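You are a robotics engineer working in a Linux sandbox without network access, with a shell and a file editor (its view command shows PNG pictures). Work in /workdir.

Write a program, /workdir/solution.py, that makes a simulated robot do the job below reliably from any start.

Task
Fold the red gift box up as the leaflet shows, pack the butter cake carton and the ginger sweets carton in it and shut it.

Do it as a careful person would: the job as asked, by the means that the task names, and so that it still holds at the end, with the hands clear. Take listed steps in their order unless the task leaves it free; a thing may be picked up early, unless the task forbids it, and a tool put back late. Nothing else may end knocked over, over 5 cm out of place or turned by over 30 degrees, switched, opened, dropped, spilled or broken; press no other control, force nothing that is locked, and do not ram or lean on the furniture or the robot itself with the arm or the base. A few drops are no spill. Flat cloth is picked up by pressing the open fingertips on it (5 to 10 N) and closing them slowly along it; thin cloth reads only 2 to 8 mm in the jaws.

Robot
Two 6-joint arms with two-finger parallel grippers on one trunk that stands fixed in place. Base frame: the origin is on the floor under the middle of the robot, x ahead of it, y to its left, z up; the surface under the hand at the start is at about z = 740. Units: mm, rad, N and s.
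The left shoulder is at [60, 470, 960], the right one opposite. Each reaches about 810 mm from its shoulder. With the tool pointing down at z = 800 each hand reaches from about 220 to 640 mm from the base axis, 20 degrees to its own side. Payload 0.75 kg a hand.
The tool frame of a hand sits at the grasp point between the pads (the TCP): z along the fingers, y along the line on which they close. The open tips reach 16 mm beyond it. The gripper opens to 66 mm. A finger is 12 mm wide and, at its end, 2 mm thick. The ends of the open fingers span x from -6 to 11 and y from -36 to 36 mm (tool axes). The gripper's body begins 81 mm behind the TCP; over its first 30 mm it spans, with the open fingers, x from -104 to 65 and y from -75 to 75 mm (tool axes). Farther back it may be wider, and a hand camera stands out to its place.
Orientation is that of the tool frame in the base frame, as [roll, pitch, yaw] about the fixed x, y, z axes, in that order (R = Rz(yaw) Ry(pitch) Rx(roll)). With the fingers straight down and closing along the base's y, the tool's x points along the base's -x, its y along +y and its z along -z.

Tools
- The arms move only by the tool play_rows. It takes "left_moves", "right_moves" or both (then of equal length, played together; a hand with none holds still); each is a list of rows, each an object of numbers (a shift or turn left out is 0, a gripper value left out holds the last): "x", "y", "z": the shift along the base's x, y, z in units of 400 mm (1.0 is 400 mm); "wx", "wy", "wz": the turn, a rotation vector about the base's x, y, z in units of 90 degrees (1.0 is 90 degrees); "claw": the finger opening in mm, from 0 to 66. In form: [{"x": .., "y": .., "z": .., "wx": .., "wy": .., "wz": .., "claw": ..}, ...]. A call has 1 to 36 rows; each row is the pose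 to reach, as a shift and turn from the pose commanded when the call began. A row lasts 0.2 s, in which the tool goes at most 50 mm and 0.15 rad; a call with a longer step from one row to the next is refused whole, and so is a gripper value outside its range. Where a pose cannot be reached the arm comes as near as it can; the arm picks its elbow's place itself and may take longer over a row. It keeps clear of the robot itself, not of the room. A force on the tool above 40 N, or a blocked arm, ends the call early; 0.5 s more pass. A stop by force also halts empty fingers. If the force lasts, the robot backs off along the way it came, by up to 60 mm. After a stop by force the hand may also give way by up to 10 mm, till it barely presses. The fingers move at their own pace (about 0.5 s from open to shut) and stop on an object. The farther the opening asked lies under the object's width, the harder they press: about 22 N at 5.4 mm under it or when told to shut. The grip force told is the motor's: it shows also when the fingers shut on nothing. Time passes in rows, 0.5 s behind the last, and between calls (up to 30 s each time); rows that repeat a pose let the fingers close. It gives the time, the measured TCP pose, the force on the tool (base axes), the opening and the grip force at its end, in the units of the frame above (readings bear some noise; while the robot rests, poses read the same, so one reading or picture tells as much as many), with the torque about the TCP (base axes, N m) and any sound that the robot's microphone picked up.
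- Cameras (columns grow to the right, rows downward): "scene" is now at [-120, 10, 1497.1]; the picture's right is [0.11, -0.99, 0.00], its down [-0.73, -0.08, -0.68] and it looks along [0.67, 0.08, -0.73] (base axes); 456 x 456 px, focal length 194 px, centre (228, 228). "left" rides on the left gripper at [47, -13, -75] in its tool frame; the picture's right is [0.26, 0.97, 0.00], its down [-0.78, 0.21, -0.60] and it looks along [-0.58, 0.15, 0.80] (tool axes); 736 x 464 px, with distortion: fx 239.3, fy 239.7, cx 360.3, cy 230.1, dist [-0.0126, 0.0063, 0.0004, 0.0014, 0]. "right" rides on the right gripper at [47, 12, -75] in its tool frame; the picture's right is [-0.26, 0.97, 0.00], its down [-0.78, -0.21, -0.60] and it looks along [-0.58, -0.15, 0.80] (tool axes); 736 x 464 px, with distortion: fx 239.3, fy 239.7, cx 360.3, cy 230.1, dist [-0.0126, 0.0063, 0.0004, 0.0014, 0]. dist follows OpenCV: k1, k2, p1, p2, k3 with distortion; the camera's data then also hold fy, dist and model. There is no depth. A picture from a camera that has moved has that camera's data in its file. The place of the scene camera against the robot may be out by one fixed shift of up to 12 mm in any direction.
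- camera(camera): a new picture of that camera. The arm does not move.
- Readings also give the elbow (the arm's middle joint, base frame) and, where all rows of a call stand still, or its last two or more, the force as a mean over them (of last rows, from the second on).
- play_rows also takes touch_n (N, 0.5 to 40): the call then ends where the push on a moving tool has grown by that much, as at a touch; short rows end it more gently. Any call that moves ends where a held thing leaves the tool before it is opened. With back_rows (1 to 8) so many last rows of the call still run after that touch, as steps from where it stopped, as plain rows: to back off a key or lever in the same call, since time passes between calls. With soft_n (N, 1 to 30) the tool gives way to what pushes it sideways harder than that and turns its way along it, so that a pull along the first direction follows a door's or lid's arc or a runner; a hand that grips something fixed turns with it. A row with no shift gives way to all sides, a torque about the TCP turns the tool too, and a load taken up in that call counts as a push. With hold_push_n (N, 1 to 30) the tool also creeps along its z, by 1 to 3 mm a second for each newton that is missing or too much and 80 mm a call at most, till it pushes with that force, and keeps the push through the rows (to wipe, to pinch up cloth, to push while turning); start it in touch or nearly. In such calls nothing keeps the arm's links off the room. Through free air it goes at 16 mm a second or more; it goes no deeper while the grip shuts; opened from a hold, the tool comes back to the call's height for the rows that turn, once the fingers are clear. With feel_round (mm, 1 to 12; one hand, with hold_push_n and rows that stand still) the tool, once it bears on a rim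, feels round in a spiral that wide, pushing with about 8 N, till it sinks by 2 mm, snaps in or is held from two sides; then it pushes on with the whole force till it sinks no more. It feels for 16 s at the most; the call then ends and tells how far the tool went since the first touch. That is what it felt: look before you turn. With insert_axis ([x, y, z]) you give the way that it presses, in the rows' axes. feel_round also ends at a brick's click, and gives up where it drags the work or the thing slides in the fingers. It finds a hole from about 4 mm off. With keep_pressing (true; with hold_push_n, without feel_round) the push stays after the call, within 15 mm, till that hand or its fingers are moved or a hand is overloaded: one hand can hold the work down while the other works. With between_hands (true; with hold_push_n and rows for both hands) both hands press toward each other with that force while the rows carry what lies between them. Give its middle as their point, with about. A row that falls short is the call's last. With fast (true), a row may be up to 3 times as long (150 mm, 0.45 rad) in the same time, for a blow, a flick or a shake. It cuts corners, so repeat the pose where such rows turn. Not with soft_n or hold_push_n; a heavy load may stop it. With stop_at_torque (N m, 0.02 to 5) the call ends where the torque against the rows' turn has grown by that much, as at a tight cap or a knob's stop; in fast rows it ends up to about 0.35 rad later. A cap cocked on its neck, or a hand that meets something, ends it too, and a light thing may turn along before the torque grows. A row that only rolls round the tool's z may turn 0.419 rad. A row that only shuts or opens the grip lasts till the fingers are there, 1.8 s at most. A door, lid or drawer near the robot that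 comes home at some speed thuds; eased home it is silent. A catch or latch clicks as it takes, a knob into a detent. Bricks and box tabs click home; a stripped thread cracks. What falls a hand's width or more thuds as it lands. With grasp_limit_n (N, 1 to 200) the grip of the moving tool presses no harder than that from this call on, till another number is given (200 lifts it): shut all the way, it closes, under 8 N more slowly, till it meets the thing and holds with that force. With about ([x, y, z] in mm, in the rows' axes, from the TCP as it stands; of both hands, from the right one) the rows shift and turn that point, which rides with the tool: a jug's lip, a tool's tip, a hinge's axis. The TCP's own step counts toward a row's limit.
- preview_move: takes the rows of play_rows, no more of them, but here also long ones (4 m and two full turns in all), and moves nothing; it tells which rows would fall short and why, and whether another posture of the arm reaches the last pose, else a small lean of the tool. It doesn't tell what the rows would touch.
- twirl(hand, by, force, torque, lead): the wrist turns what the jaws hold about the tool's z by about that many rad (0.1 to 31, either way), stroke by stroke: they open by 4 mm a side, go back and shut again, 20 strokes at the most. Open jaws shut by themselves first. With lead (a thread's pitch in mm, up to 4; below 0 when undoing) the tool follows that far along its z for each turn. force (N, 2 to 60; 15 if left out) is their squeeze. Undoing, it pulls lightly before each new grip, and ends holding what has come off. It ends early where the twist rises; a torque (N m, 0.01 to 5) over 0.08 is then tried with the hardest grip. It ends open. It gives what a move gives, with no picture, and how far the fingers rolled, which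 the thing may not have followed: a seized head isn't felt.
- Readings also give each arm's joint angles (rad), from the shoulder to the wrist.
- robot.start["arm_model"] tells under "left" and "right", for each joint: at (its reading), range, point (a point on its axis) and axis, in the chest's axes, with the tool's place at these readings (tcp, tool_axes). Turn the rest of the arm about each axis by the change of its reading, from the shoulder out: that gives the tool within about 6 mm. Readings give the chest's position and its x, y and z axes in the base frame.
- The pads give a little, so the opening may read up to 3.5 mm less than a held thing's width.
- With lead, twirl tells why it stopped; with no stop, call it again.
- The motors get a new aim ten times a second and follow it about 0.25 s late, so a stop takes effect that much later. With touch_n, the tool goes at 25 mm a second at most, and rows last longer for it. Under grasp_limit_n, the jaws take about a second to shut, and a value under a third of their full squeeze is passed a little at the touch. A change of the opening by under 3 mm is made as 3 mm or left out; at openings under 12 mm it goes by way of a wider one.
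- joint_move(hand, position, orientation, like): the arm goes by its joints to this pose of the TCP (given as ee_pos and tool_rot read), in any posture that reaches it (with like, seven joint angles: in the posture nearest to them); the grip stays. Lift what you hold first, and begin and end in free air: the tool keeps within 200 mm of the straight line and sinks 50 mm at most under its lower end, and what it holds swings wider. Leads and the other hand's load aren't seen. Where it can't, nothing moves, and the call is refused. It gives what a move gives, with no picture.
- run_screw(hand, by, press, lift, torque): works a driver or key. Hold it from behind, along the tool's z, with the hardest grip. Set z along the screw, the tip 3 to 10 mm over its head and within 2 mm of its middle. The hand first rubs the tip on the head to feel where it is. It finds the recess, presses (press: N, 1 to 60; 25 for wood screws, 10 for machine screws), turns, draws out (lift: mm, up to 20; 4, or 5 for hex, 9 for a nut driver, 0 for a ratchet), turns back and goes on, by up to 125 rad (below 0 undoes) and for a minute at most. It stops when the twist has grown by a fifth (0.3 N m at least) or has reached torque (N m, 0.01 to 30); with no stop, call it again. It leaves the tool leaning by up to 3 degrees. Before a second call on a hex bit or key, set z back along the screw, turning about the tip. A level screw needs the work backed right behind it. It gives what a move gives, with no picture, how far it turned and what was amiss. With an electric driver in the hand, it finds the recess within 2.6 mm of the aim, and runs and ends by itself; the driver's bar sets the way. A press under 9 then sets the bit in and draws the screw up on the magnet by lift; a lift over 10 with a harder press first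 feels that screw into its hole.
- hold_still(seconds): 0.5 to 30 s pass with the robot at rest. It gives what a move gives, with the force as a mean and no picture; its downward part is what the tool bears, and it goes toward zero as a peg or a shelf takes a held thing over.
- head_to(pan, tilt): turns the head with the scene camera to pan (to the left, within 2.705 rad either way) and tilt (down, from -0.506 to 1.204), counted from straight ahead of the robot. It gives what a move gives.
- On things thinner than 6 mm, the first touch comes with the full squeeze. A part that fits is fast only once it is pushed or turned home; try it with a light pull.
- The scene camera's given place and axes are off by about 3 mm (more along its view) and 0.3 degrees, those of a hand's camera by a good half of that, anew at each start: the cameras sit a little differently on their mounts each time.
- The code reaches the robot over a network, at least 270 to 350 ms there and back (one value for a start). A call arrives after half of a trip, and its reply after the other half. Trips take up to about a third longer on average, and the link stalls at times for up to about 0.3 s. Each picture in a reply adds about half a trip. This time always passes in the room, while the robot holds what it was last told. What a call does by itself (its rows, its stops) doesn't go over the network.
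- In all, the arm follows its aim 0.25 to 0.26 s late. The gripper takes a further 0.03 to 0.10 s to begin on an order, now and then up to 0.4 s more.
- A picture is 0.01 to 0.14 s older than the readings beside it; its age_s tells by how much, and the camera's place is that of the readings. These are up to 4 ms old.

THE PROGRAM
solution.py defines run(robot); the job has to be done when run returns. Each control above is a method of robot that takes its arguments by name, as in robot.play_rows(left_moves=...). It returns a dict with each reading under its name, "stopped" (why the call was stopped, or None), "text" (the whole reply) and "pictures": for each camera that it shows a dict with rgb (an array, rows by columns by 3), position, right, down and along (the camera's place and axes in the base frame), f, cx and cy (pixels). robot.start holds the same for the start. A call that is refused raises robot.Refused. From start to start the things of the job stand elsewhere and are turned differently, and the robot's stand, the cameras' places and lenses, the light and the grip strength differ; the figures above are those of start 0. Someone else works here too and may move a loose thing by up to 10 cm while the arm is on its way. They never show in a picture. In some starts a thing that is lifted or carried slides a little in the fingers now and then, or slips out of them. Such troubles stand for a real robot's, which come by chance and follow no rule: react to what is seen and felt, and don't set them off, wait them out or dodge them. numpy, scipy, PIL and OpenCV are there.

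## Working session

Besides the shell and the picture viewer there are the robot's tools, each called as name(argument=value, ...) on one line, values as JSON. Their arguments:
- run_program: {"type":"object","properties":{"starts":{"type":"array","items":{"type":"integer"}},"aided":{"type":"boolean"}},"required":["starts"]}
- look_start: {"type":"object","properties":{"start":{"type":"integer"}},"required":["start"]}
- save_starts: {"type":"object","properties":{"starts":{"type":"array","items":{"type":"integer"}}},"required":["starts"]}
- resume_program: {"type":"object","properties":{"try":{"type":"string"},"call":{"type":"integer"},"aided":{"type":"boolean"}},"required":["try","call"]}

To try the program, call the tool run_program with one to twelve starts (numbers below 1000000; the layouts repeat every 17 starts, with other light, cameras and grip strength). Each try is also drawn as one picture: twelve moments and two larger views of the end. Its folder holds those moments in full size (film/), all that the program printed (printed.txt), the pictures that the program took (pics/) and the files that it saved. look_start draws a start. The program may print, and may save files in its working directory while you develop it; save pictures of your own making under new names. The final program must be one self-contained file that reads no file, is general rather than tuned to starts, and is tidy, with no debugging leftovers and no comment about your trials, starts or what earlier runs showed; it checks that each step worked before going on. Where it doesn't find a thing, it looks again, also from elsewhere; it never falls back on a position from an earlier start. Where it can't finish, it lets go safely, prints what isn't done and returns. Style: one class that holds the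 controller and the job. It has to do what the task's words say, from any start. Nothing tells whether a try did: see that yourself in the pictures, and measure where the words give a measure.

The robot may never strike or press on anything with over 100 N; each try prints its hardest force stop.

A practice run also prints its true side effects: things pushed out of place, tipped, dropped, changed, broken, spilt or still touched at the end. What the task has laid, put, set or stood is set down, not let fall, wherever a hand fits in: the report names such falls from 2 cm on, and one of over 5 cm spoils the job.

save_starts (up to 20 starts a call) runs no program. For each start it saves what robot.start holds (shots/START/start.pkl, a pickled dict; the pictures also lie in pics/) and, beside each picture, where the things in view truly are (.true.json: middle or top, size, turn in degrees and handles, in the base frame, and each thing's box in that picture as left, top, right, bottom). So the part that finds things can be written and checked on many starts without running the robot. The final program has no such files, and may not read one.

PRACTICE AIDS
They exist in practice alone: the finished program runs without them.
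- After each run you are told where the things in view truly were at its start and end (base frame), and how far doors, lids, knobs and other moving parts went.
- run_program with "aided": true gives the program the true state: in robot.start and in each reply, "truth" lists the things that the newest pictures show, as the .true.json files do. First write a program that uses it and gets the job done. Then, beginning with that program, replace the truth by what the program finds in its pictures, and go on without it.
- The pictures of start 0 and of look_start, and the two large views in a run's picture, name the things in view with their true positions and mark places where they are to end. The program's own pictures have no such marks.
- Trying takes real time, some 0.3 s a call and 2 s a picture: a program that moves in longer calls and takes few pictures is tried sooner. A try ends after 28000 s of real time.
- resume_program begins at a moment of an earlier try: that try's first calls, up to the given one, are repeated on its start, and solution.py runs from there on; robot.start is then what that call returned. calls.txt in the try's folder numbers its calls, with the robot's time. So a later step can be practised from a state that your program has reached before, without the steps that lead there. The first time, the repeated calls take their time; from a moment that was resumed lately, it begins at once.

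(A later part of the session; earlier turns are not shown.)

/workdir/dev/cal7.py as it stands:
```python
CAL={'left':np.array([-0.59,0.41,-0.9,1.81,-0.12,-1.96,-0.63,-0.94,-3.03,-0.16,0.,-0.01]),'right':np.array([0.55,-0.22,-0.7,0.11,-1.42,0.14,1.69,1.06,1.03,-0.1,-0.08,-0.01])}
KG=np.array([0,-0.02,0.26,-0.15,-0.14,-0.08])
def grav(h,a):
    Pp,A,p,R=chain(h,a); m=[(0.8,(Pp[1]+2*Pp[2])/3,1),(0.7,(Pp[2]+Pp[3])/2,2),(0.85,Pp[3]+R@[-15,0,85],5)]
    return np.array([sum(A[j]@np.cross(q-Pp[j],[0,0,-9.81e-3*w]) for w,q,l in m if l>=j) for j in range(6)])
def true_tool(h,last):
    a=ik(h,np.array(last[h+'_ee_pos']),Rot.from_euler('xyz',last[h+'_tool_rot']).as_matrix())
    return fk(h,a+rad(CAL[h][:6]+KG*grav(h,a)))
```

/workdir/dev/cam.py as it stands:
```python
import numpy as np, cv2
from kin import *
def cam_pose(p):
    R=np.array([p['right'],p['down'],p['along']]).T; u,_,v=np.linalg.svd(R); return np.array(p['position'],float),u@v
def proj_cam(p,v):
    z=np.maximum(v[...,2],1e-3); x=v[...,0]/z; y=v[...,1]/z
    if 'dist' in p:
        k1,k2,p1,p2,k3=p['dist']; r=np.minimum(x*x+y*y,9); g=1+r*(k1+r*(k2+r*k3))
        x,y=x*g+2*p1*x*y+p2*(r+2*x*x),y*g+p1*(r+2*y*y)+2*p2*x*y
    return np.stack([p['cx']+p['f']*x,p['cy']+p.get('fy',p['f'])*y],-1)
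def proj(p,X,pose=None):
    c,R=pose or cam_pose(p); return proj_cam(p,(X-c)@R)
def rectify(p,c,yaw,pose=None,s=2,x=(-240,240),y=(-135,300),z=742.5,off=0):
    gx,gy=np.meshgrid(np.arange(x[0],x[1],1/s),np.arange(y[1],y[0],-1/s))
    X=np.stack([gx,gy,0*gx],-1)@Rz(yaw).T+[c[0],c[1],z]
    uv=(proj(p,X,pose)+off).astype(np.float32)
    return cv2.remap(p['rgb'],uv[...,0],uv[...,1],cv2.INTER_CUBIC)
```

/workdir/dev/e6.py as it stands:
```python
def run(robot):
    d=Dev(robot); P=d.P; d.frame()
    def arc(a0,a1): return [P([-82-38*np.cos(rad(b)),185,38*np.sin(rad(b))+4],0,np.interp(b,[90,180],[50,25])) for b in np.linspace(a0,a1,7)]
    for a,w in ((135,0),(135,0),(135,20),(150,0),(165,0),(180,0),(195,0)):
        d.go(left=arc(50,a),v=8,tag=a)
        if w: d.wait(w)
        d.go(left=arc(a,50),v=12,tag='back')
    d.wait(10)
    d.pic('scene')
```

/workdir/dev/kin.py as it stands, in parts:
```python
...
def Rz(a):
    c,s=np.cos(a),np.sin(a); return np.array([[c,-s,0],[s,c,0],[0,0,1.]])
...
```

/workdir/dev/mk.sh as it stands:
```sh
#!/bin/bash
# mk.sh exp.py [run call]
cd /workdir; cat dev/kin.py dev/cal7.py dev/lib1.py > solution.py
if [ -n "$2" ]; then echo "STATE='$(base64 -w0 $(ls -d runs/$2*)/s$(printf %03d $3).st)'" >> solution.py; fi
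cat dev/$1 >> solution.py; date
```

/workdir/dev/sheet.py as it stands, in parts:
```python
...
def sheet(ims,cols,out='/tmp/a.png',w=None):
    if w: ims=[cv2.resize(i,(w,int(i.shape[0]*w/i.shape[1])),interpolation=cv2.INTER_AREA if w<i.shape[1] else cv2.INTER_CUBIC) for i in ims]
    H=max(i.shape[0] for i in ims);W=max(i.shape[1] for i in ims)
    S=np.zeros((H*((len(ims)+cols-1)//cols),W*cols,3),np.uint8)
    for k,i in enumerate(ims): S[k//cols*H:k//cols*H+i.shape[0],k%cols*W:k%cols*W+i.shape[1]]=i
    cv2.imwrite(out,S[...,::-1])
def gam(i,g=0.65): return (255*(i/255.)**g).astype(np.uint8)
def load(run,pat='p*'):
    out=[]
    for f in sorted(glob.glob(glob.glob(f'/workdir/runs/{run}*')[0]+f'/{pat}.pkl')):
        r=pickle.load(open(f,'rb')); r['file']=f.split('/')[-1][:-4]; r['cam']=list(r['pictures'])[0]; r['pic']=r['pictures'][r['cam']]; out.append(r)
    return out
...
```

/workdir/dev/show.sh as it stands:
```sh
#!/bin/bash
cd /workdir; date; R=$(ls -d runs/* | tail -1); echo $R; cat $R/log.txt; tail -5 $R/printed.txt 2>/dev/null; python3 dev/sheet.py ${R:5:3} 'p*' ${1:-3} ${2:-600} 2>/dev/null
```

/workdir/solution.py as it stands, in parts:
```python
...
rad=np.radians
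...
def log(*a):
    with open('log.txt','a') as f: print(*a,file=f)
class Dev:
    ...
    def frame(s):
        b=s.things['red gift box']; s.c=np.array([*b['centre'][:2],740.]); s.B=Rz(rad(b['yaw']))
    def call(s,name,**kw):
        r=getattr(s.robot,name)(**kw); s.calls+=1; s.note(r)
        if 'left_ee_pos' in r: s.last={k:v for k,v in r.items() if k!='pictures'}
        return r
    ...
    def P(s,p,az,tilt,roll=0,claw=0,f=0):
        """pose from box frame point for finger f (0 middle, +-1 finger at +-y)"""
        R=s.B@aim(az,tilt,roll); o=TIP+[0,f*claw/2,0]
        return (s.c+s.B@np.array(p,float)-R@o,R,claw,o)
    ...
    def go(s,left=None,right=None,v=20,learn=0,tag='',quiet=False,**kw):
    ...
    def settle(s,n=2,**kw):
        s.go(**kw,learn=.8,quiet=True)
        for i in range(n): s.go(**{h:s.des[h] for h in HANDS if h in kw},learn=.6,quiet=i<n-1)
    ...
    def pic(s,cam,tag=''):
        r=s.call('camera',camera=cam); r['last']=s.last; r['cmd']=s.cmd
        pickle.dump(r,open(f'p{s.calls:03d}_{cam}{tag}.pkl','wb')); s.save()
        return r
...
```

```bash
/workdir/dev/show.sh
```

```text
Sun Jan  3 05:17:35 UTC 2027
runs/008_start7
42 135 L [-58.5 186.9  29.7] e [-3.4  1.9 -1.1] F [ -8 -17   4] | [-1  0  2] -97 t0 lw=133
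43 back L [-106.8  183.4   30.1] e [-0.4 -1.6 -3. ] F [ 4 13 -4] | [-1  0  2] -97 t0 lw=73
44 135 L [-58.9 186.4  30.6] e [-3.7  1.4 -0.3] F [ -9 -21   4] | [-1  0  2] -97 t0 lw=133
45 back L [-106.6  183.5   30.4] e [-0.2 -1.5 -2.7] F [ 4 12 -5] | [-1  0  2] -97 t0 lw=74
46 135 L [-59.  186.1  29.9] e [-3.9  1.1 -1. ] F [-10 -21   4] | [-1  0  2] -97 t0 lw=133
47 wait 20 | [-1  0  2] -97 t0 lw=134
48 back L [-107.3  180.1   24.9] e [-0.9 -4.9 -8.2] F [ 3 11 -5] | [-1  0  2] -97 t0 lw=78
49 150 L [-52.3 186.3  23. ] e [-3.2  1.3 -0. ] F [-12 -21   5] | [-1  0  2] -97 t0 lw=146
50 back L [-107.4  182.3   27.4] e [-1.  -2.7 -5.7] F [ 5 15 -6] | [-1  0  2] -97 t0 lw=83
    ~~~~^^^^^^^^^^^^^^^^^^^^^^^^^^
  File "solution.py", line 116, in go
    assert (q>LO).all() and (q<HI).all(),('limit',h,np.degrees(q))
           ^^^^^^^^^^^^^^^^^^^^^^^^^^^^^
AssertionError: ('limit', 'left', array([-33.9,  70.9,  30.5, -28.1,  67.1,  71.6]))
```

```bash
cd /workdir; tail -3 runs/008*/calls.txt; sed -i 's/\[50,25\]/[50,42]/; s/((135,0),(135,0),(135,20),(150,0),(165,0)/((165,0)/' dev/e6.py; dev/mk.sh e6.py 008 50; python3 dev/fake.py
```

```text
48 131.8 s play_rows
49 135.4 s play_rows
50 137.7 s play_rows
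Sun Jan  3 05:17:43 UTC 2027
ok
```

resume_program(try="008_start7", call=50, aided=true)

```text
start 7: the program ran to its end; ended at 170 s after 8 calls; force stops 0; side effects: month box lid is still touched; picture: runs/009_start7/film.png
truly, at the start (base frame, mm): red gift box middle [339.0, 1.0, 741.0], turned -92.0 degrees; butter cake carton middle [371.0, 411.0, 750.0], turned -48.0 degrees; red gift box inside top [343.0, 1.0, 743.0], turned -92.0 degrees; ginger sweets carton middle [403.0, -257.0, 749.0], turned -180.0 degrees; red gift box right outer wall middle [334.0, -124.0, 741.0], turned to -0.0 degrees (shut 90.0, open 0.0); red gift box right wall top middle [333.0, -158.0, 741.0], turned to 0.0 degrees (shut 90.0, open 0.0); red gift box right back ear middle [421.0, -117.0, 741.0], turned to 0.0 degrees (shut 90.0, open 0.0); red gift box right front ear middle [248.0, -110.0, 741.0], turned to -0.0 degrees (shut 90.0, open 0.0); red gift box right inner wall middle [331.0, -193.0, 741.0], turned to 0.0 degrees (shut 90.0, open 0.0); red gift box back wall middle [427.0, -2.0, 741.0], turned to -0.0 degrees (shut 90.0, open 0.0); red gift box front wall middle [251.0, 5.0, 741.0], turned to 0.0 degrees (shut 90.0, open 0.0); red gift box left outer wall middle [344.0, 126.0, 741.0], turned to -0.0 degrees (shut 90.0, open 0.0); red gift box left wall top middle [345.0, 161.0, 741.0], turned to 0.0 degrees (shut 90.0, open 0.0); red gift box left inner wall middle [346.0, 195.0, 741.0], turned to 0.0 degrees (shut 90.0, open 0.0); red gift box left front ear middle [257.0, 120.0, 741.0], turned to -0.0 degrees (shut 90.0, open 0.0); red gift box right lid wing middle [510.0, -111.0, 741.0], turned to 0.0 degrees (shut 90.0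, open 0.0)
truly, at the end (base frame, mm): red gift box middle [354.0, 14.0, 742.0], turned -97.0 degrees; butter cake carton middle [371.0, 411.0, 750.0], turned -48.0 degrees; red gift box inside top [358.0, 14.0, 743.0], turned -97.0 degrees; ginger sweets carton middle [403.0, -257.0, 749.0], turned -180.0 degrees; red gift box left lid wing middle [537.0, 70.0, 764.0], turned to 99.7 degrees (shut 90.0, open 0.0); red gift box lid middle [527.0, -7.0, 741.0], turned to 0.0 degrees (shut 90.0, open 0.0); red gift box right lid wing middle [515.0, -112.0, 742.0], turned to 0.1 degrees (shut 90.0, open 0.0); red gift box back wall middle [442.0, 3.0, 741.0], turned to -0.0 degrees (shut 90.0, open 0.0); red gift box tuck flap middle [609.0, -18.0, 742.0], turned to 0.1 degrees (shut 90.0, open 0.0); red gift box left back ear middle [454.0, 118.0, 742.0], turned to 0.1 degrees (shut 90.0, open 0.0); red gift box right back ear middle [426.0, -111.0, 742.0], turned to 0.0 degrees (shut 90.0, open 0.0); red gift box right outer wall middle [339.0, -110.0, 742.0], turned to 0.0 degrees (shut 90.0, open 0.0); red gift box left outer wall middle [370.0, 138.0, 742.0], turned to 0.0 degrees (shut 90.0, open 0.0); red gift box left wall top middle [374.0, 173.0, 742.0], turned to -0.0 degrees (shut 90.0, open 0.0); red gift box right wall top middle [334.0, -144.0, 742.0], turned to 0.0 degrees (shut 90.0, open 0.0); red gift box left inner wall middle [378.0, 207.0, 742.0], turned to -0.0 degrees (shut 90.0, open 0.0)
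truly, parts that move: red gift box right outer wall turns from 90 (shut) to 0 (open) degrees: -0 at the start, -0 to -0 on the way, 0 at the end; red gift box right wall top turns from 90 (shut) to 0 (open) degrees: 0 at the start, 0 to 0 on the way, 0 at the end; red gift box right back ear turns from 90 (shut) to 0 (open) degrees: 0 at the start, 0 to 0 on the way, 0 at the end; red gift box right front ear turns from 90 (shut) to 0 (open) degrees: -0 at the start, -0 to -0 on the way, -0 at the end; red gift box right inner wall turns from 90 (shut) to 0 (open) degrees: 0 at the start, 0 to 0 on the way, -0 at the end; red gift box back wall turns from 90 (shut) to 0 (open) degrees: -0 at the start, -0 to -0 on the way, -0 at the end; red gift box front wall turns from 90 (shut) to 0 (open) degrees: 0 at the start, 0 to 0 on the way, 0 at the end; red gift box left outer wall turns from 90 (shut) to 0 (open) degrees: -0 at the start, -0 to -0 on the way, 0 at the end
```

```bash
/workdir/dev/show.sh
```

```text
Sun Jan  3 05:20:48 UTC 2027
runs/009_start7
51 165 L [-47.5 185.7  14.2] e [-2.2  0.7  0.4] F [ -8 -19   6] | [0 0 2] -97 t0 lw=166
52 back L [-106.9  182.3   28.6] e [-0.4 -2.7 -4.5] F [ 5 16 -5] | [0 0 2] -97 t0 lw=90
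53 180 L [-45.4 187.2  11.1] e [-1.4  2.2  7.1] F [-12 -23  11] | [0 0 2] -97 t0 lw=172
54 back L [-107.   182.8   27.9] e [-0.6 -2.2 -5.2] F [ 5 18 -8] | [0 0 2] -97 t0 lw=96
55 195 L [-46.2 188.1  10.2] e [-0.9  3.1 16.1] F [-2  9 15] | [0 0 2] -97 t0 lw=172
56 back L [-106.8  183.7   28.9] e [-0.4 -1.3 -4.2] F [ 6 19 -8] | [0 0 2] -97 t0 lw=100
57 wait 10 | [0 0 2] -97 t0 lw=100
```

```bash
cd /workdir
cd dev; python3 -c "
from cam import *; from sheet import *
ims=[]
for s in range(17):
    p=pickle.load(open(f'../shots/{s}/start.pkl','rb'))['pictures']['scene']; k=.31
    i=gam(rectify(p,[0,0],rad(-90),s=k,x=(-700,700),y=(150,900),z=740)); o=i.copy()
    for g in range(-600,700,200): cv2.line(o,(int((g+700)*k),0),(int((g+700)*k),999),(0,255,255),1)
    for g in range(200,900,200): cv2.line(o,(0,int((900-g)*k)),(999,int((900-g)*k)),(0,255,255),1)
    i=cv2.addWeighted(i,.6,o,.4,0);cv2.putText(i,str(s),(5,20),0,.7,(255,255,0),2);ims.append(i)
sheet(ims,4)
"
```

```text
(no output)
```

View /tmp/a.png

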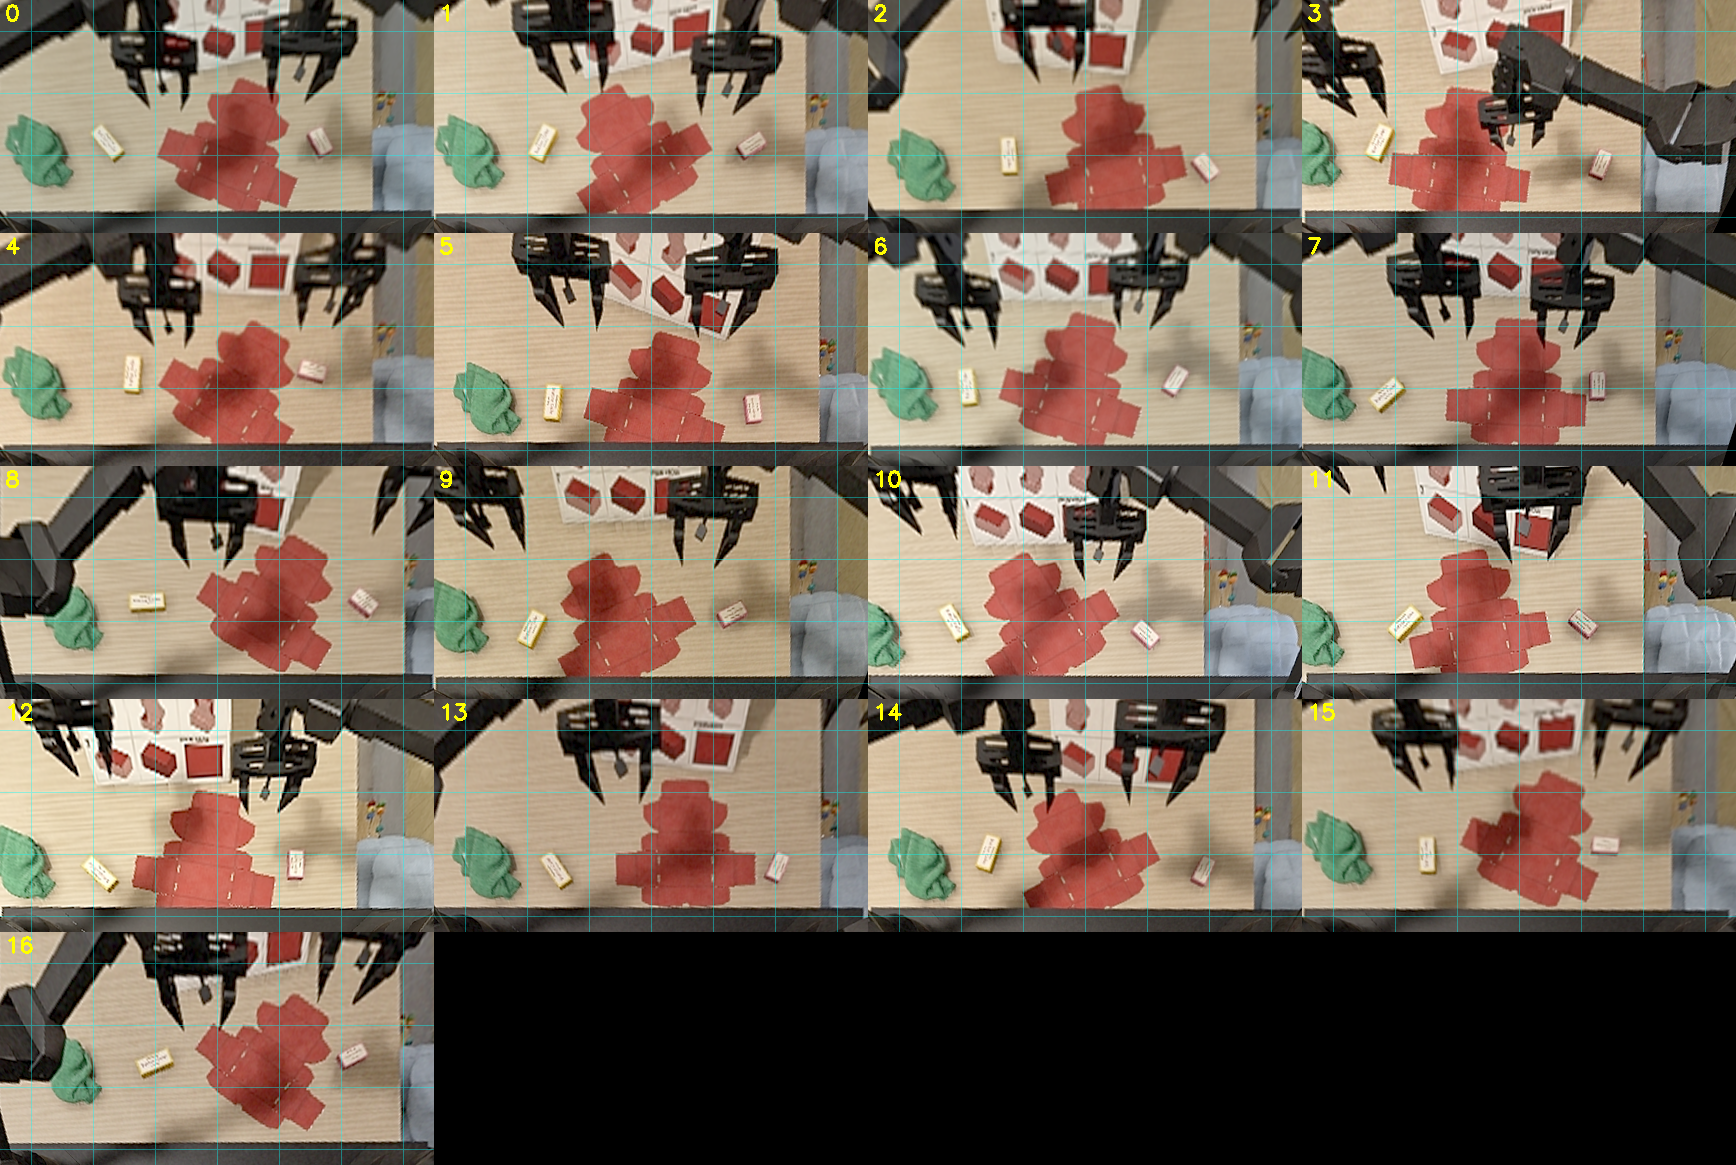

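```bash
cd /workdir
cat > dev/e7.py <<'E'
def cs(a): return np.cos(rad(a)),np.sin(rad(a))
def hold(d,h,x,y,az,tilt=35,roll=0,z0=30,depth=14):
    d.settle(1,**{h:d.P([x,y,z0],az,tilt,roll)})
    d.go(**{h:d.P([x,y,7-depth],az,tilt,roll)},v=8,tag='hold')
def run(robot):
    d=Dev(robot); P=d.P
    d.call('head_to',pan=0,tilt=1.0)
    d.settle(1,left=P([-120,0,30],30,30),right=P([120,0,30],150,30))
    d.go(left=P([-120,0,-2],30,30),right=P([120,0,-2],150,30),v=8)
    d.c=np.array([370,40,740.]); d.B=Rz(rad(-90))
    d.go(left=P([-120,0,-2],30,30),right=P([120,0,-2],150,30),v=8,tag='drag')
    d.go(left=P([-120,0,40],30,30),right=P([120,0,40],150,30),v=12)
    d.frame()
    S=lambda p,t=52,roll=-90,az=0,c=66:P(p,az,t,roll,c,1)
    d.go(left=S([-160,82,40]))
    hold(d,'right',0,5,150,40)
    d.frame()
    d.settle(1,left=S([-150,82,10]),v=8); d.pic('left')
    d.go(left=S([-150,82,-1]),v=4)
    d.go(left=S([-135,82,0]),v=4,tag='push')
    d.go(left=[S([-90-45*cs(a)[0],82,2+48*cs(a)[1]]) for a in (10,20,30,40,50)],v=5,tag='lift')
    d.go(left=S([-155,82,45]),v=10,tag='off')
    d.go(left=[S([-155,82,10]),S([-150,82,2])],v=10)
    d.go(left=S([-100,98,2],55),v=6,tag='under')
    d.pic('left')
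    def W(a,x): return S([x,56.5+45*cs(a)[0]+2*cs(a)[1],2+45*cs(a)[1]],55+a/18,-90+a)
    d.go(left=[W(10,-98),W(20,-95),W(30,-92)],v=5,tag=30)
    d.go(left=[W(45,-88),W(60,-85)],v=6,tag=60)
    d.go(left=[W(75,-85),W(90,-85),W(100,-85)],v=6,tag=100)
    d.pic('scene');d.pic('left')
    d.go(left=[W(75,-85),W(45,-85),W(35,-85)],v=9,tag='back')
    d.go(left=W(35,-160),v=15,tag='out')
    d.pic('left')
E
dev/mk.sh e7.py; python3 dev/fake.py
```

```text
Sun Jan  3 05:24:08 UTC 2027
near singular left [340. 134. 775.] [-47.  26. 122. -60.   8.  73.]
near singular right [ 327. -133.  770.] [ 49.  26. 123.  51.   6. -58.]
near singular left [342. 130. 783.] [-47.  25. 122. -60.   8.  72.]
near singular right [ 329. -128.  778.] [ 50.  25. 123.  51.   7. -58.]
near singular left [347. 126. 756.] [-47.  30. 121. -96.   7. 109.]
near singular right [ 333. -119.  753.] [  50.   30.  122.  114.    6. -121.]
near singular left [373. 162. 770.] [-40.  27. 124. -97.  10. 115.]
near singular right [366. -86. 748.] [ 49.  36. 109.  45.  10. -54.]
near singular left [372. 162. 812.] [-40.  20. 124. -61.  12.  78.]
near singular right [369. -85. 806.] [ 49.  27. 110.  26.  15. -35.]
near singular right [341.  -4. 779.] [ 59.  37. 104.  87.   0. -86.]
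near singular right [340.  -6. 779.] [  59.   36.  105.  133.    1. -133.]
near singular right [342.  -9. 743.] [  59.   42.  104.  183.    6. -182.]
ok
```

```bash
cd /workdir && ls && ls dev runs && cat dev/kin.py && cat dev/lib1.py
```

```text
dev
pics
runs
shots
solution.py
start0
dev:
ba.py
ba2.py
cal7.py
cam.py
e1.py
e2.py
e3.py
e4.py
e5.py
e6.py
e7.py
fake.py
flat.py
kin.py
lib0.py
lib1.py
mk.sh
sheet.py
show.sh

runs:
002_start0
003_start0
004_start7
005_start7
006_start7
007_start7
008_start7
009_start7
import numpy as np
from scipy.spatial.transform import Rotation as Rot
def Rz(a):
    c,s=np.cos(a),np.sin(a); return np.array([[c,-s,0],[s,c,0],[0,0,1.]])
def Ry(a):
    c,s=np.cos(a),np.sin(a); return np.array([[c,0,s],[0,1.,0],[-s,0,c]])
def Rx(a):
    c,s=np.cos(a),np.sin(a); return np.array([[1.,0,0],[0,c,-s],[0,s,c]])
rad=np.radians
SIGN={'left':-1,'right':1}
SH={'left':np.array([60,470,960.]),'right':np.array([60,-470,960.])}
LO=np.array([-3.054,-1.815,0.035,-3.054,-1.8326,-3.054]); HI=np.array([3.054,1.2217,3.1067,3.054,2.199,3.054])
DOWN=np.diag([-1.,1,-1])
def signed(h,q):
    s=SIGN[h]; return np.array([s*q[0],q[1],q[3],s*q[4],q[5],s*q[6]])
def chain(h,a):
    """points, axes of six joints, tcp, R"""
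    P=[];A=[];p=SH[h].copy();R=np.eye(3)
    P.append(p);A.append(R[:,2]);R=R@Rz(a[0])
    P.append(p);A.append(R[:,1]);R=R@Ry(a[1]);p=p+R@[59.55,0,300]
    P.append(p);A.append(R[:,1]);R=R@Ry(a[2]);p=p+R@[0,0,300]
    P.append(p);A.append(R[:,2]);R=R@Rz(a[3])
    P.append(p);A.append(R[:,1]);R=R@Ry(a[4])
    P.append(p);A.append(R[:,2]);R=R@Rz(a[5]);p=p+R@[0,0,199.74]
    return np.array(P),np.array(A),p,R
def fk(h,a): return chain(h,a)[2:]
def ik(h,p,R,flip=False):
    w=np.asarray(p,float)-R[:,2]*199.74-SH[h]
    a0=np.arctan2(w[1],w[0]); r=np.hypot(w[0],w[1]); d=np.hypot(r,w[2])
    L1=np.hypot(59.55,300); off=np.arctan2(59.55,300)
    c=(d*d-L1*L1-9e4)/(2*L1*300)
    if abs(c)>1: return None
    e=np.arccos(c)
    a1=np.arctan2(r,w[2])-np.arctan2(300*np.sin(e),L1+300*c)-off; a2=e+off
    M=(Rz(a0)@Ry(a1+a2)).T@R
    a4=np.arccos(np.clip(M[2,2],-1,1)); a3=np.arctan2(M[1,2],M[0,2]); a5=np.arctan2(M[2,1],-M[2,0])
    a=np.array([a0,a1,a2,a3,a4,a5])
    if flip: a[3:]=[a3-np.sign(a3)*np.pi,-a4,a5-np.sign(a5)*np.pi]
    return a
def wdist(h,p,R): return np.linalg.norm(np.asarray(p,float)-R[:,2]*199.74-SH[h])
def aim(az,tilt,roll=0):
    """fingers point down, leaned by tilt toward azimuth az; camera underneath at roll 0"""
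    return Rz(rad(az))@Ry(-rad(tilt))@DOWN@Rz(rad(roll))
def rotvec(R): return Rot.from_matrix(R).as_rotvec()
def rotmat(v): return Rot.from_rotvec(v).as_matrix()
import pickle, json, time, base64
np.set_printoptions(suppress=True,linewidth=200,precision=1)
HANDS=('left','right'); BAND=rad([.15,1.15,.4,.2,.3,.2]); TIP=np.array([2.5,0,15.])
SHORT={'front wall':'F','back wall':'B','lid':'L','tuck flap':'T','left front ear':'lfe','right front ear':'rfe','left back ear':'lbe','right back ear':'rbe','left outer wall':'lo','left wall top':'lt','left inner wall':'li','right outer wall':'ro','right wall top':'rt','right inner wall':'ri','left lid wing':'lw','right lid wing':'rw'}
STATE=None
def log(*a):
    with open('log.txt','a') as f: print(*a,file=f)
class Dev:
    def __init__(s, robot):
        s.robot=robot; s.last=robot.start; s.calls=0; s.n=0; s.ang={}; s.things={}
        if STATE: s.__dict__.update(pickle.loads(base64.b64decode(STATE)))
        else:
            s.cmd={h:s.read(h) for h in HANDS}; s.des={h:(*s.true(h),66.) for h in HANDS}
            s.slack={h:np.zeros(6) for h in HANDS}; s.bias={h:np.zeros(6) for h in HANDS}
            s.q={h:s.joints(h)+s.err(h,s.joints(h)) for h in HANDS}
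            s.note(robot.start); s.frame()
    def note(s,r):
        for t in r.get('truth',[]):
            n=t['name'].replace('red gift box ','')
            if n in SHORT: s.ang[SHORT[n]]=t['now']
            s.things[n]=t
        s.seen=[SHORT[t['name'][13:]] for t in r.get('truth',[]) if 'now' in t]
    def frame(s):
        b=s.things['red gift box']; s.c=np.array([*b['centre'][:2],740.]); s.B=Rz(rad(b['yaw']))
    def call(s,name,**kw):
        r=getattr(s.robot,name)(**kw); s.calls+=1; s.note(r)
        if 'left_ee_pos' in r: s.last={k:v for k,v in r.items() if k!='pictures'}
        return r
    def save(s): pickle.dump({k:v for k,v in s.__dict__.items() if k!='robot'},open(f's{s.calls:03d}.st','wb'))
    def read(s,h): return np.array(s.last[h+'_ee_pos'],float),Rot.from_euler('xyz',s.last[h+'_tool_rot']).as_matrix()
    def near(s,h,p,R,q):
        c=[ik(h,p,R,f) for f in (0,1)]
        assert c[0] is not None and wdist(h,p,R)<602,('reach',h,p,wdist(h,p,R))
        for a in c: a[3:]+=np.round((q-a)[3:]/(2*np.pi))*2*np.pi
        return min(c,key=lambda a:abs(a-q).sum())
    def joints(s,h): return s.near(h,*s.read(h),signed(h,s.last[h+'_joint angles']))
    def err(s,h,a): return rad(CAL[h][:6]+KG*grav(h,a))
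    def true(s,h):
        a=s.joints(h); return fk(h,a+s.err(h,a))
    def P(s,p,az,tilt,roll=0,claw=0,f=0):
        """pose from box frame point for finger f (0 middle, +-1 finger at +-y)"""
        R=s.B@aim(az,tilt,roll); o=TIP+[0,f*claw/2,0]
        return (s.c+s.B@np.array(p,float)-R@o,R,claw,o)
    def tip(s,h,o=TIP):
        p,R=s.true(h); return s.B.T@(p+R@o-s.c)
    def go(s,left=None,right=None,v=20,learn=0,tag='',quiet=False,**kw):
        W={h:([g] if isinstance(g,tuple) else list(g)) for h,g in(('left',left),('right',right)) if g is not None}
        m=max(map(len,W.values())); W={h:[s.des[h]]+w+[w[-1]]*(m-len(w)) for h,w in W.items()}
        path={h:[] for h in W}
        for k in range(m):
            n=1
            for h,w in W.items():
                a,b=w[k],w[k+1]; ang=np.linalg.norm(rotvec(b[1]@a[1].T))
                n=max(n,int(np.ceil(np.linalg.norm(b[0]-a[0])/v-1e-6)),int(np.ceil(ang/min(.09,v/100))))
            for h,w in W.items():
                a,b=w[k],w[k+1]; o=b[3] if len(b)>3 else TIP; r=rotvec(b[1]@a[1].T)
                for f in np.arange(1,n+1)/n:
                    R=rotmat(r*f)@a[1]; path[h].append(((a[0]+a[1]@o)*(1-f)+(b[0]+b[1]@o)*f-R@o,R,a[2]*(1-f)+b[2]*f))
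        cm={h:[] for h in W}
        for h in W:
            for p,R,c in path[h]:
                q=s.near(h,p,R,s.q[h])
                assert (q>LO).all() and (q<HI).all(),('limit',h,np.degrees(q))
                if abs(q-s.q[h]).max()>.4: log('fast joint',h,np.degrees(q))
                s.slack[h]=np.clip(s.slack[h]+(q-s.q[h])/rad(.2),-1,1); s.q[h]=q
                pc,Rc=fk(h,q-s.err(h,q)+BAND*s.slack[h])
                cm[h].append((pc-s.bias[h][:3],Rc@rotmat(-s.bias[h][3:]),c))
            s.des[h]=W[h][-1]
        N=len(cm[h])
        for i in range(0,N,36):
            args={}
            for h in W:
                p0,R0=s.cmd[h]
                args[h+'_moves']=[dict(zip(('x','y','z','wx','wy','wz','claw'),map(float,np.r_[(p-p0)/400,rotvec(R@R0.T)/(np.pi/2),min(66,c)]))) for p,R,c in cm[h][i:i+36]]
                s.cmd[h]=cm[h][i:i+36][-1][:2]
            r=s.call('play_rows',**args,**kw)
            extra=[l for l in r['text'].split('\n') if not l.startswith(('left_','right_','time','chest','head','left joints','right joints'))]
            if r['stopped'] or extra: log('!!',r['stopped'],extra)
        out=[]
        for h in W:
            p,R=s.true(h); d=s.des[h]; o=d[3] if len(d)>3 else TIP
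            e=np.r_[p-d[0],rotvec(d[1].T@R)]
            if learn: s.bias[h]+=learn*e
            out+=[h[0].upper(),s.tip(h,o),'e',s.B.T@(p+R@o-d[0]-d[1]@o),'F',(s.B.T@s.last[h+'_contact_force']).round().astype(int)]
        if not quiet: log(s.calls,tag,*out,s.state())
        s.save(); return r
    def state(s):
        b=s.things['red gift box']
        return '| %s %d t%d '%((s.B.T@(b['centre']-s.c)).round().astype(int),b['yaw'],b['tilt'])+' '.join(f'{k}={s.ang[k]:.0f}' for k in SHORT.values() if k in s.seen and abs(s.ang[k])>.5)
    def settle(s,n=2,**kw):
        s.go(**kw,learn=.8,quiet=True)
        for i in range(n): s.go(**{h:s.des[h] for h in HANDS if h in kw},learn=.6,quiet=i<n-1)
    def wait(s,t): s.call('hold_still',seconds=t); log(s.calls,'wait',t,s.state()); s.save()
    def pic(s,cam,tag=''):
        r=s.call('camera',camera=cam); r['last']=s.last; r['cmd']=s.cmd
        pickle.dump(r,open(f'p{s.calls:03d}_{cam}{tag}.pkl','wb')); s.save()
        return r
```

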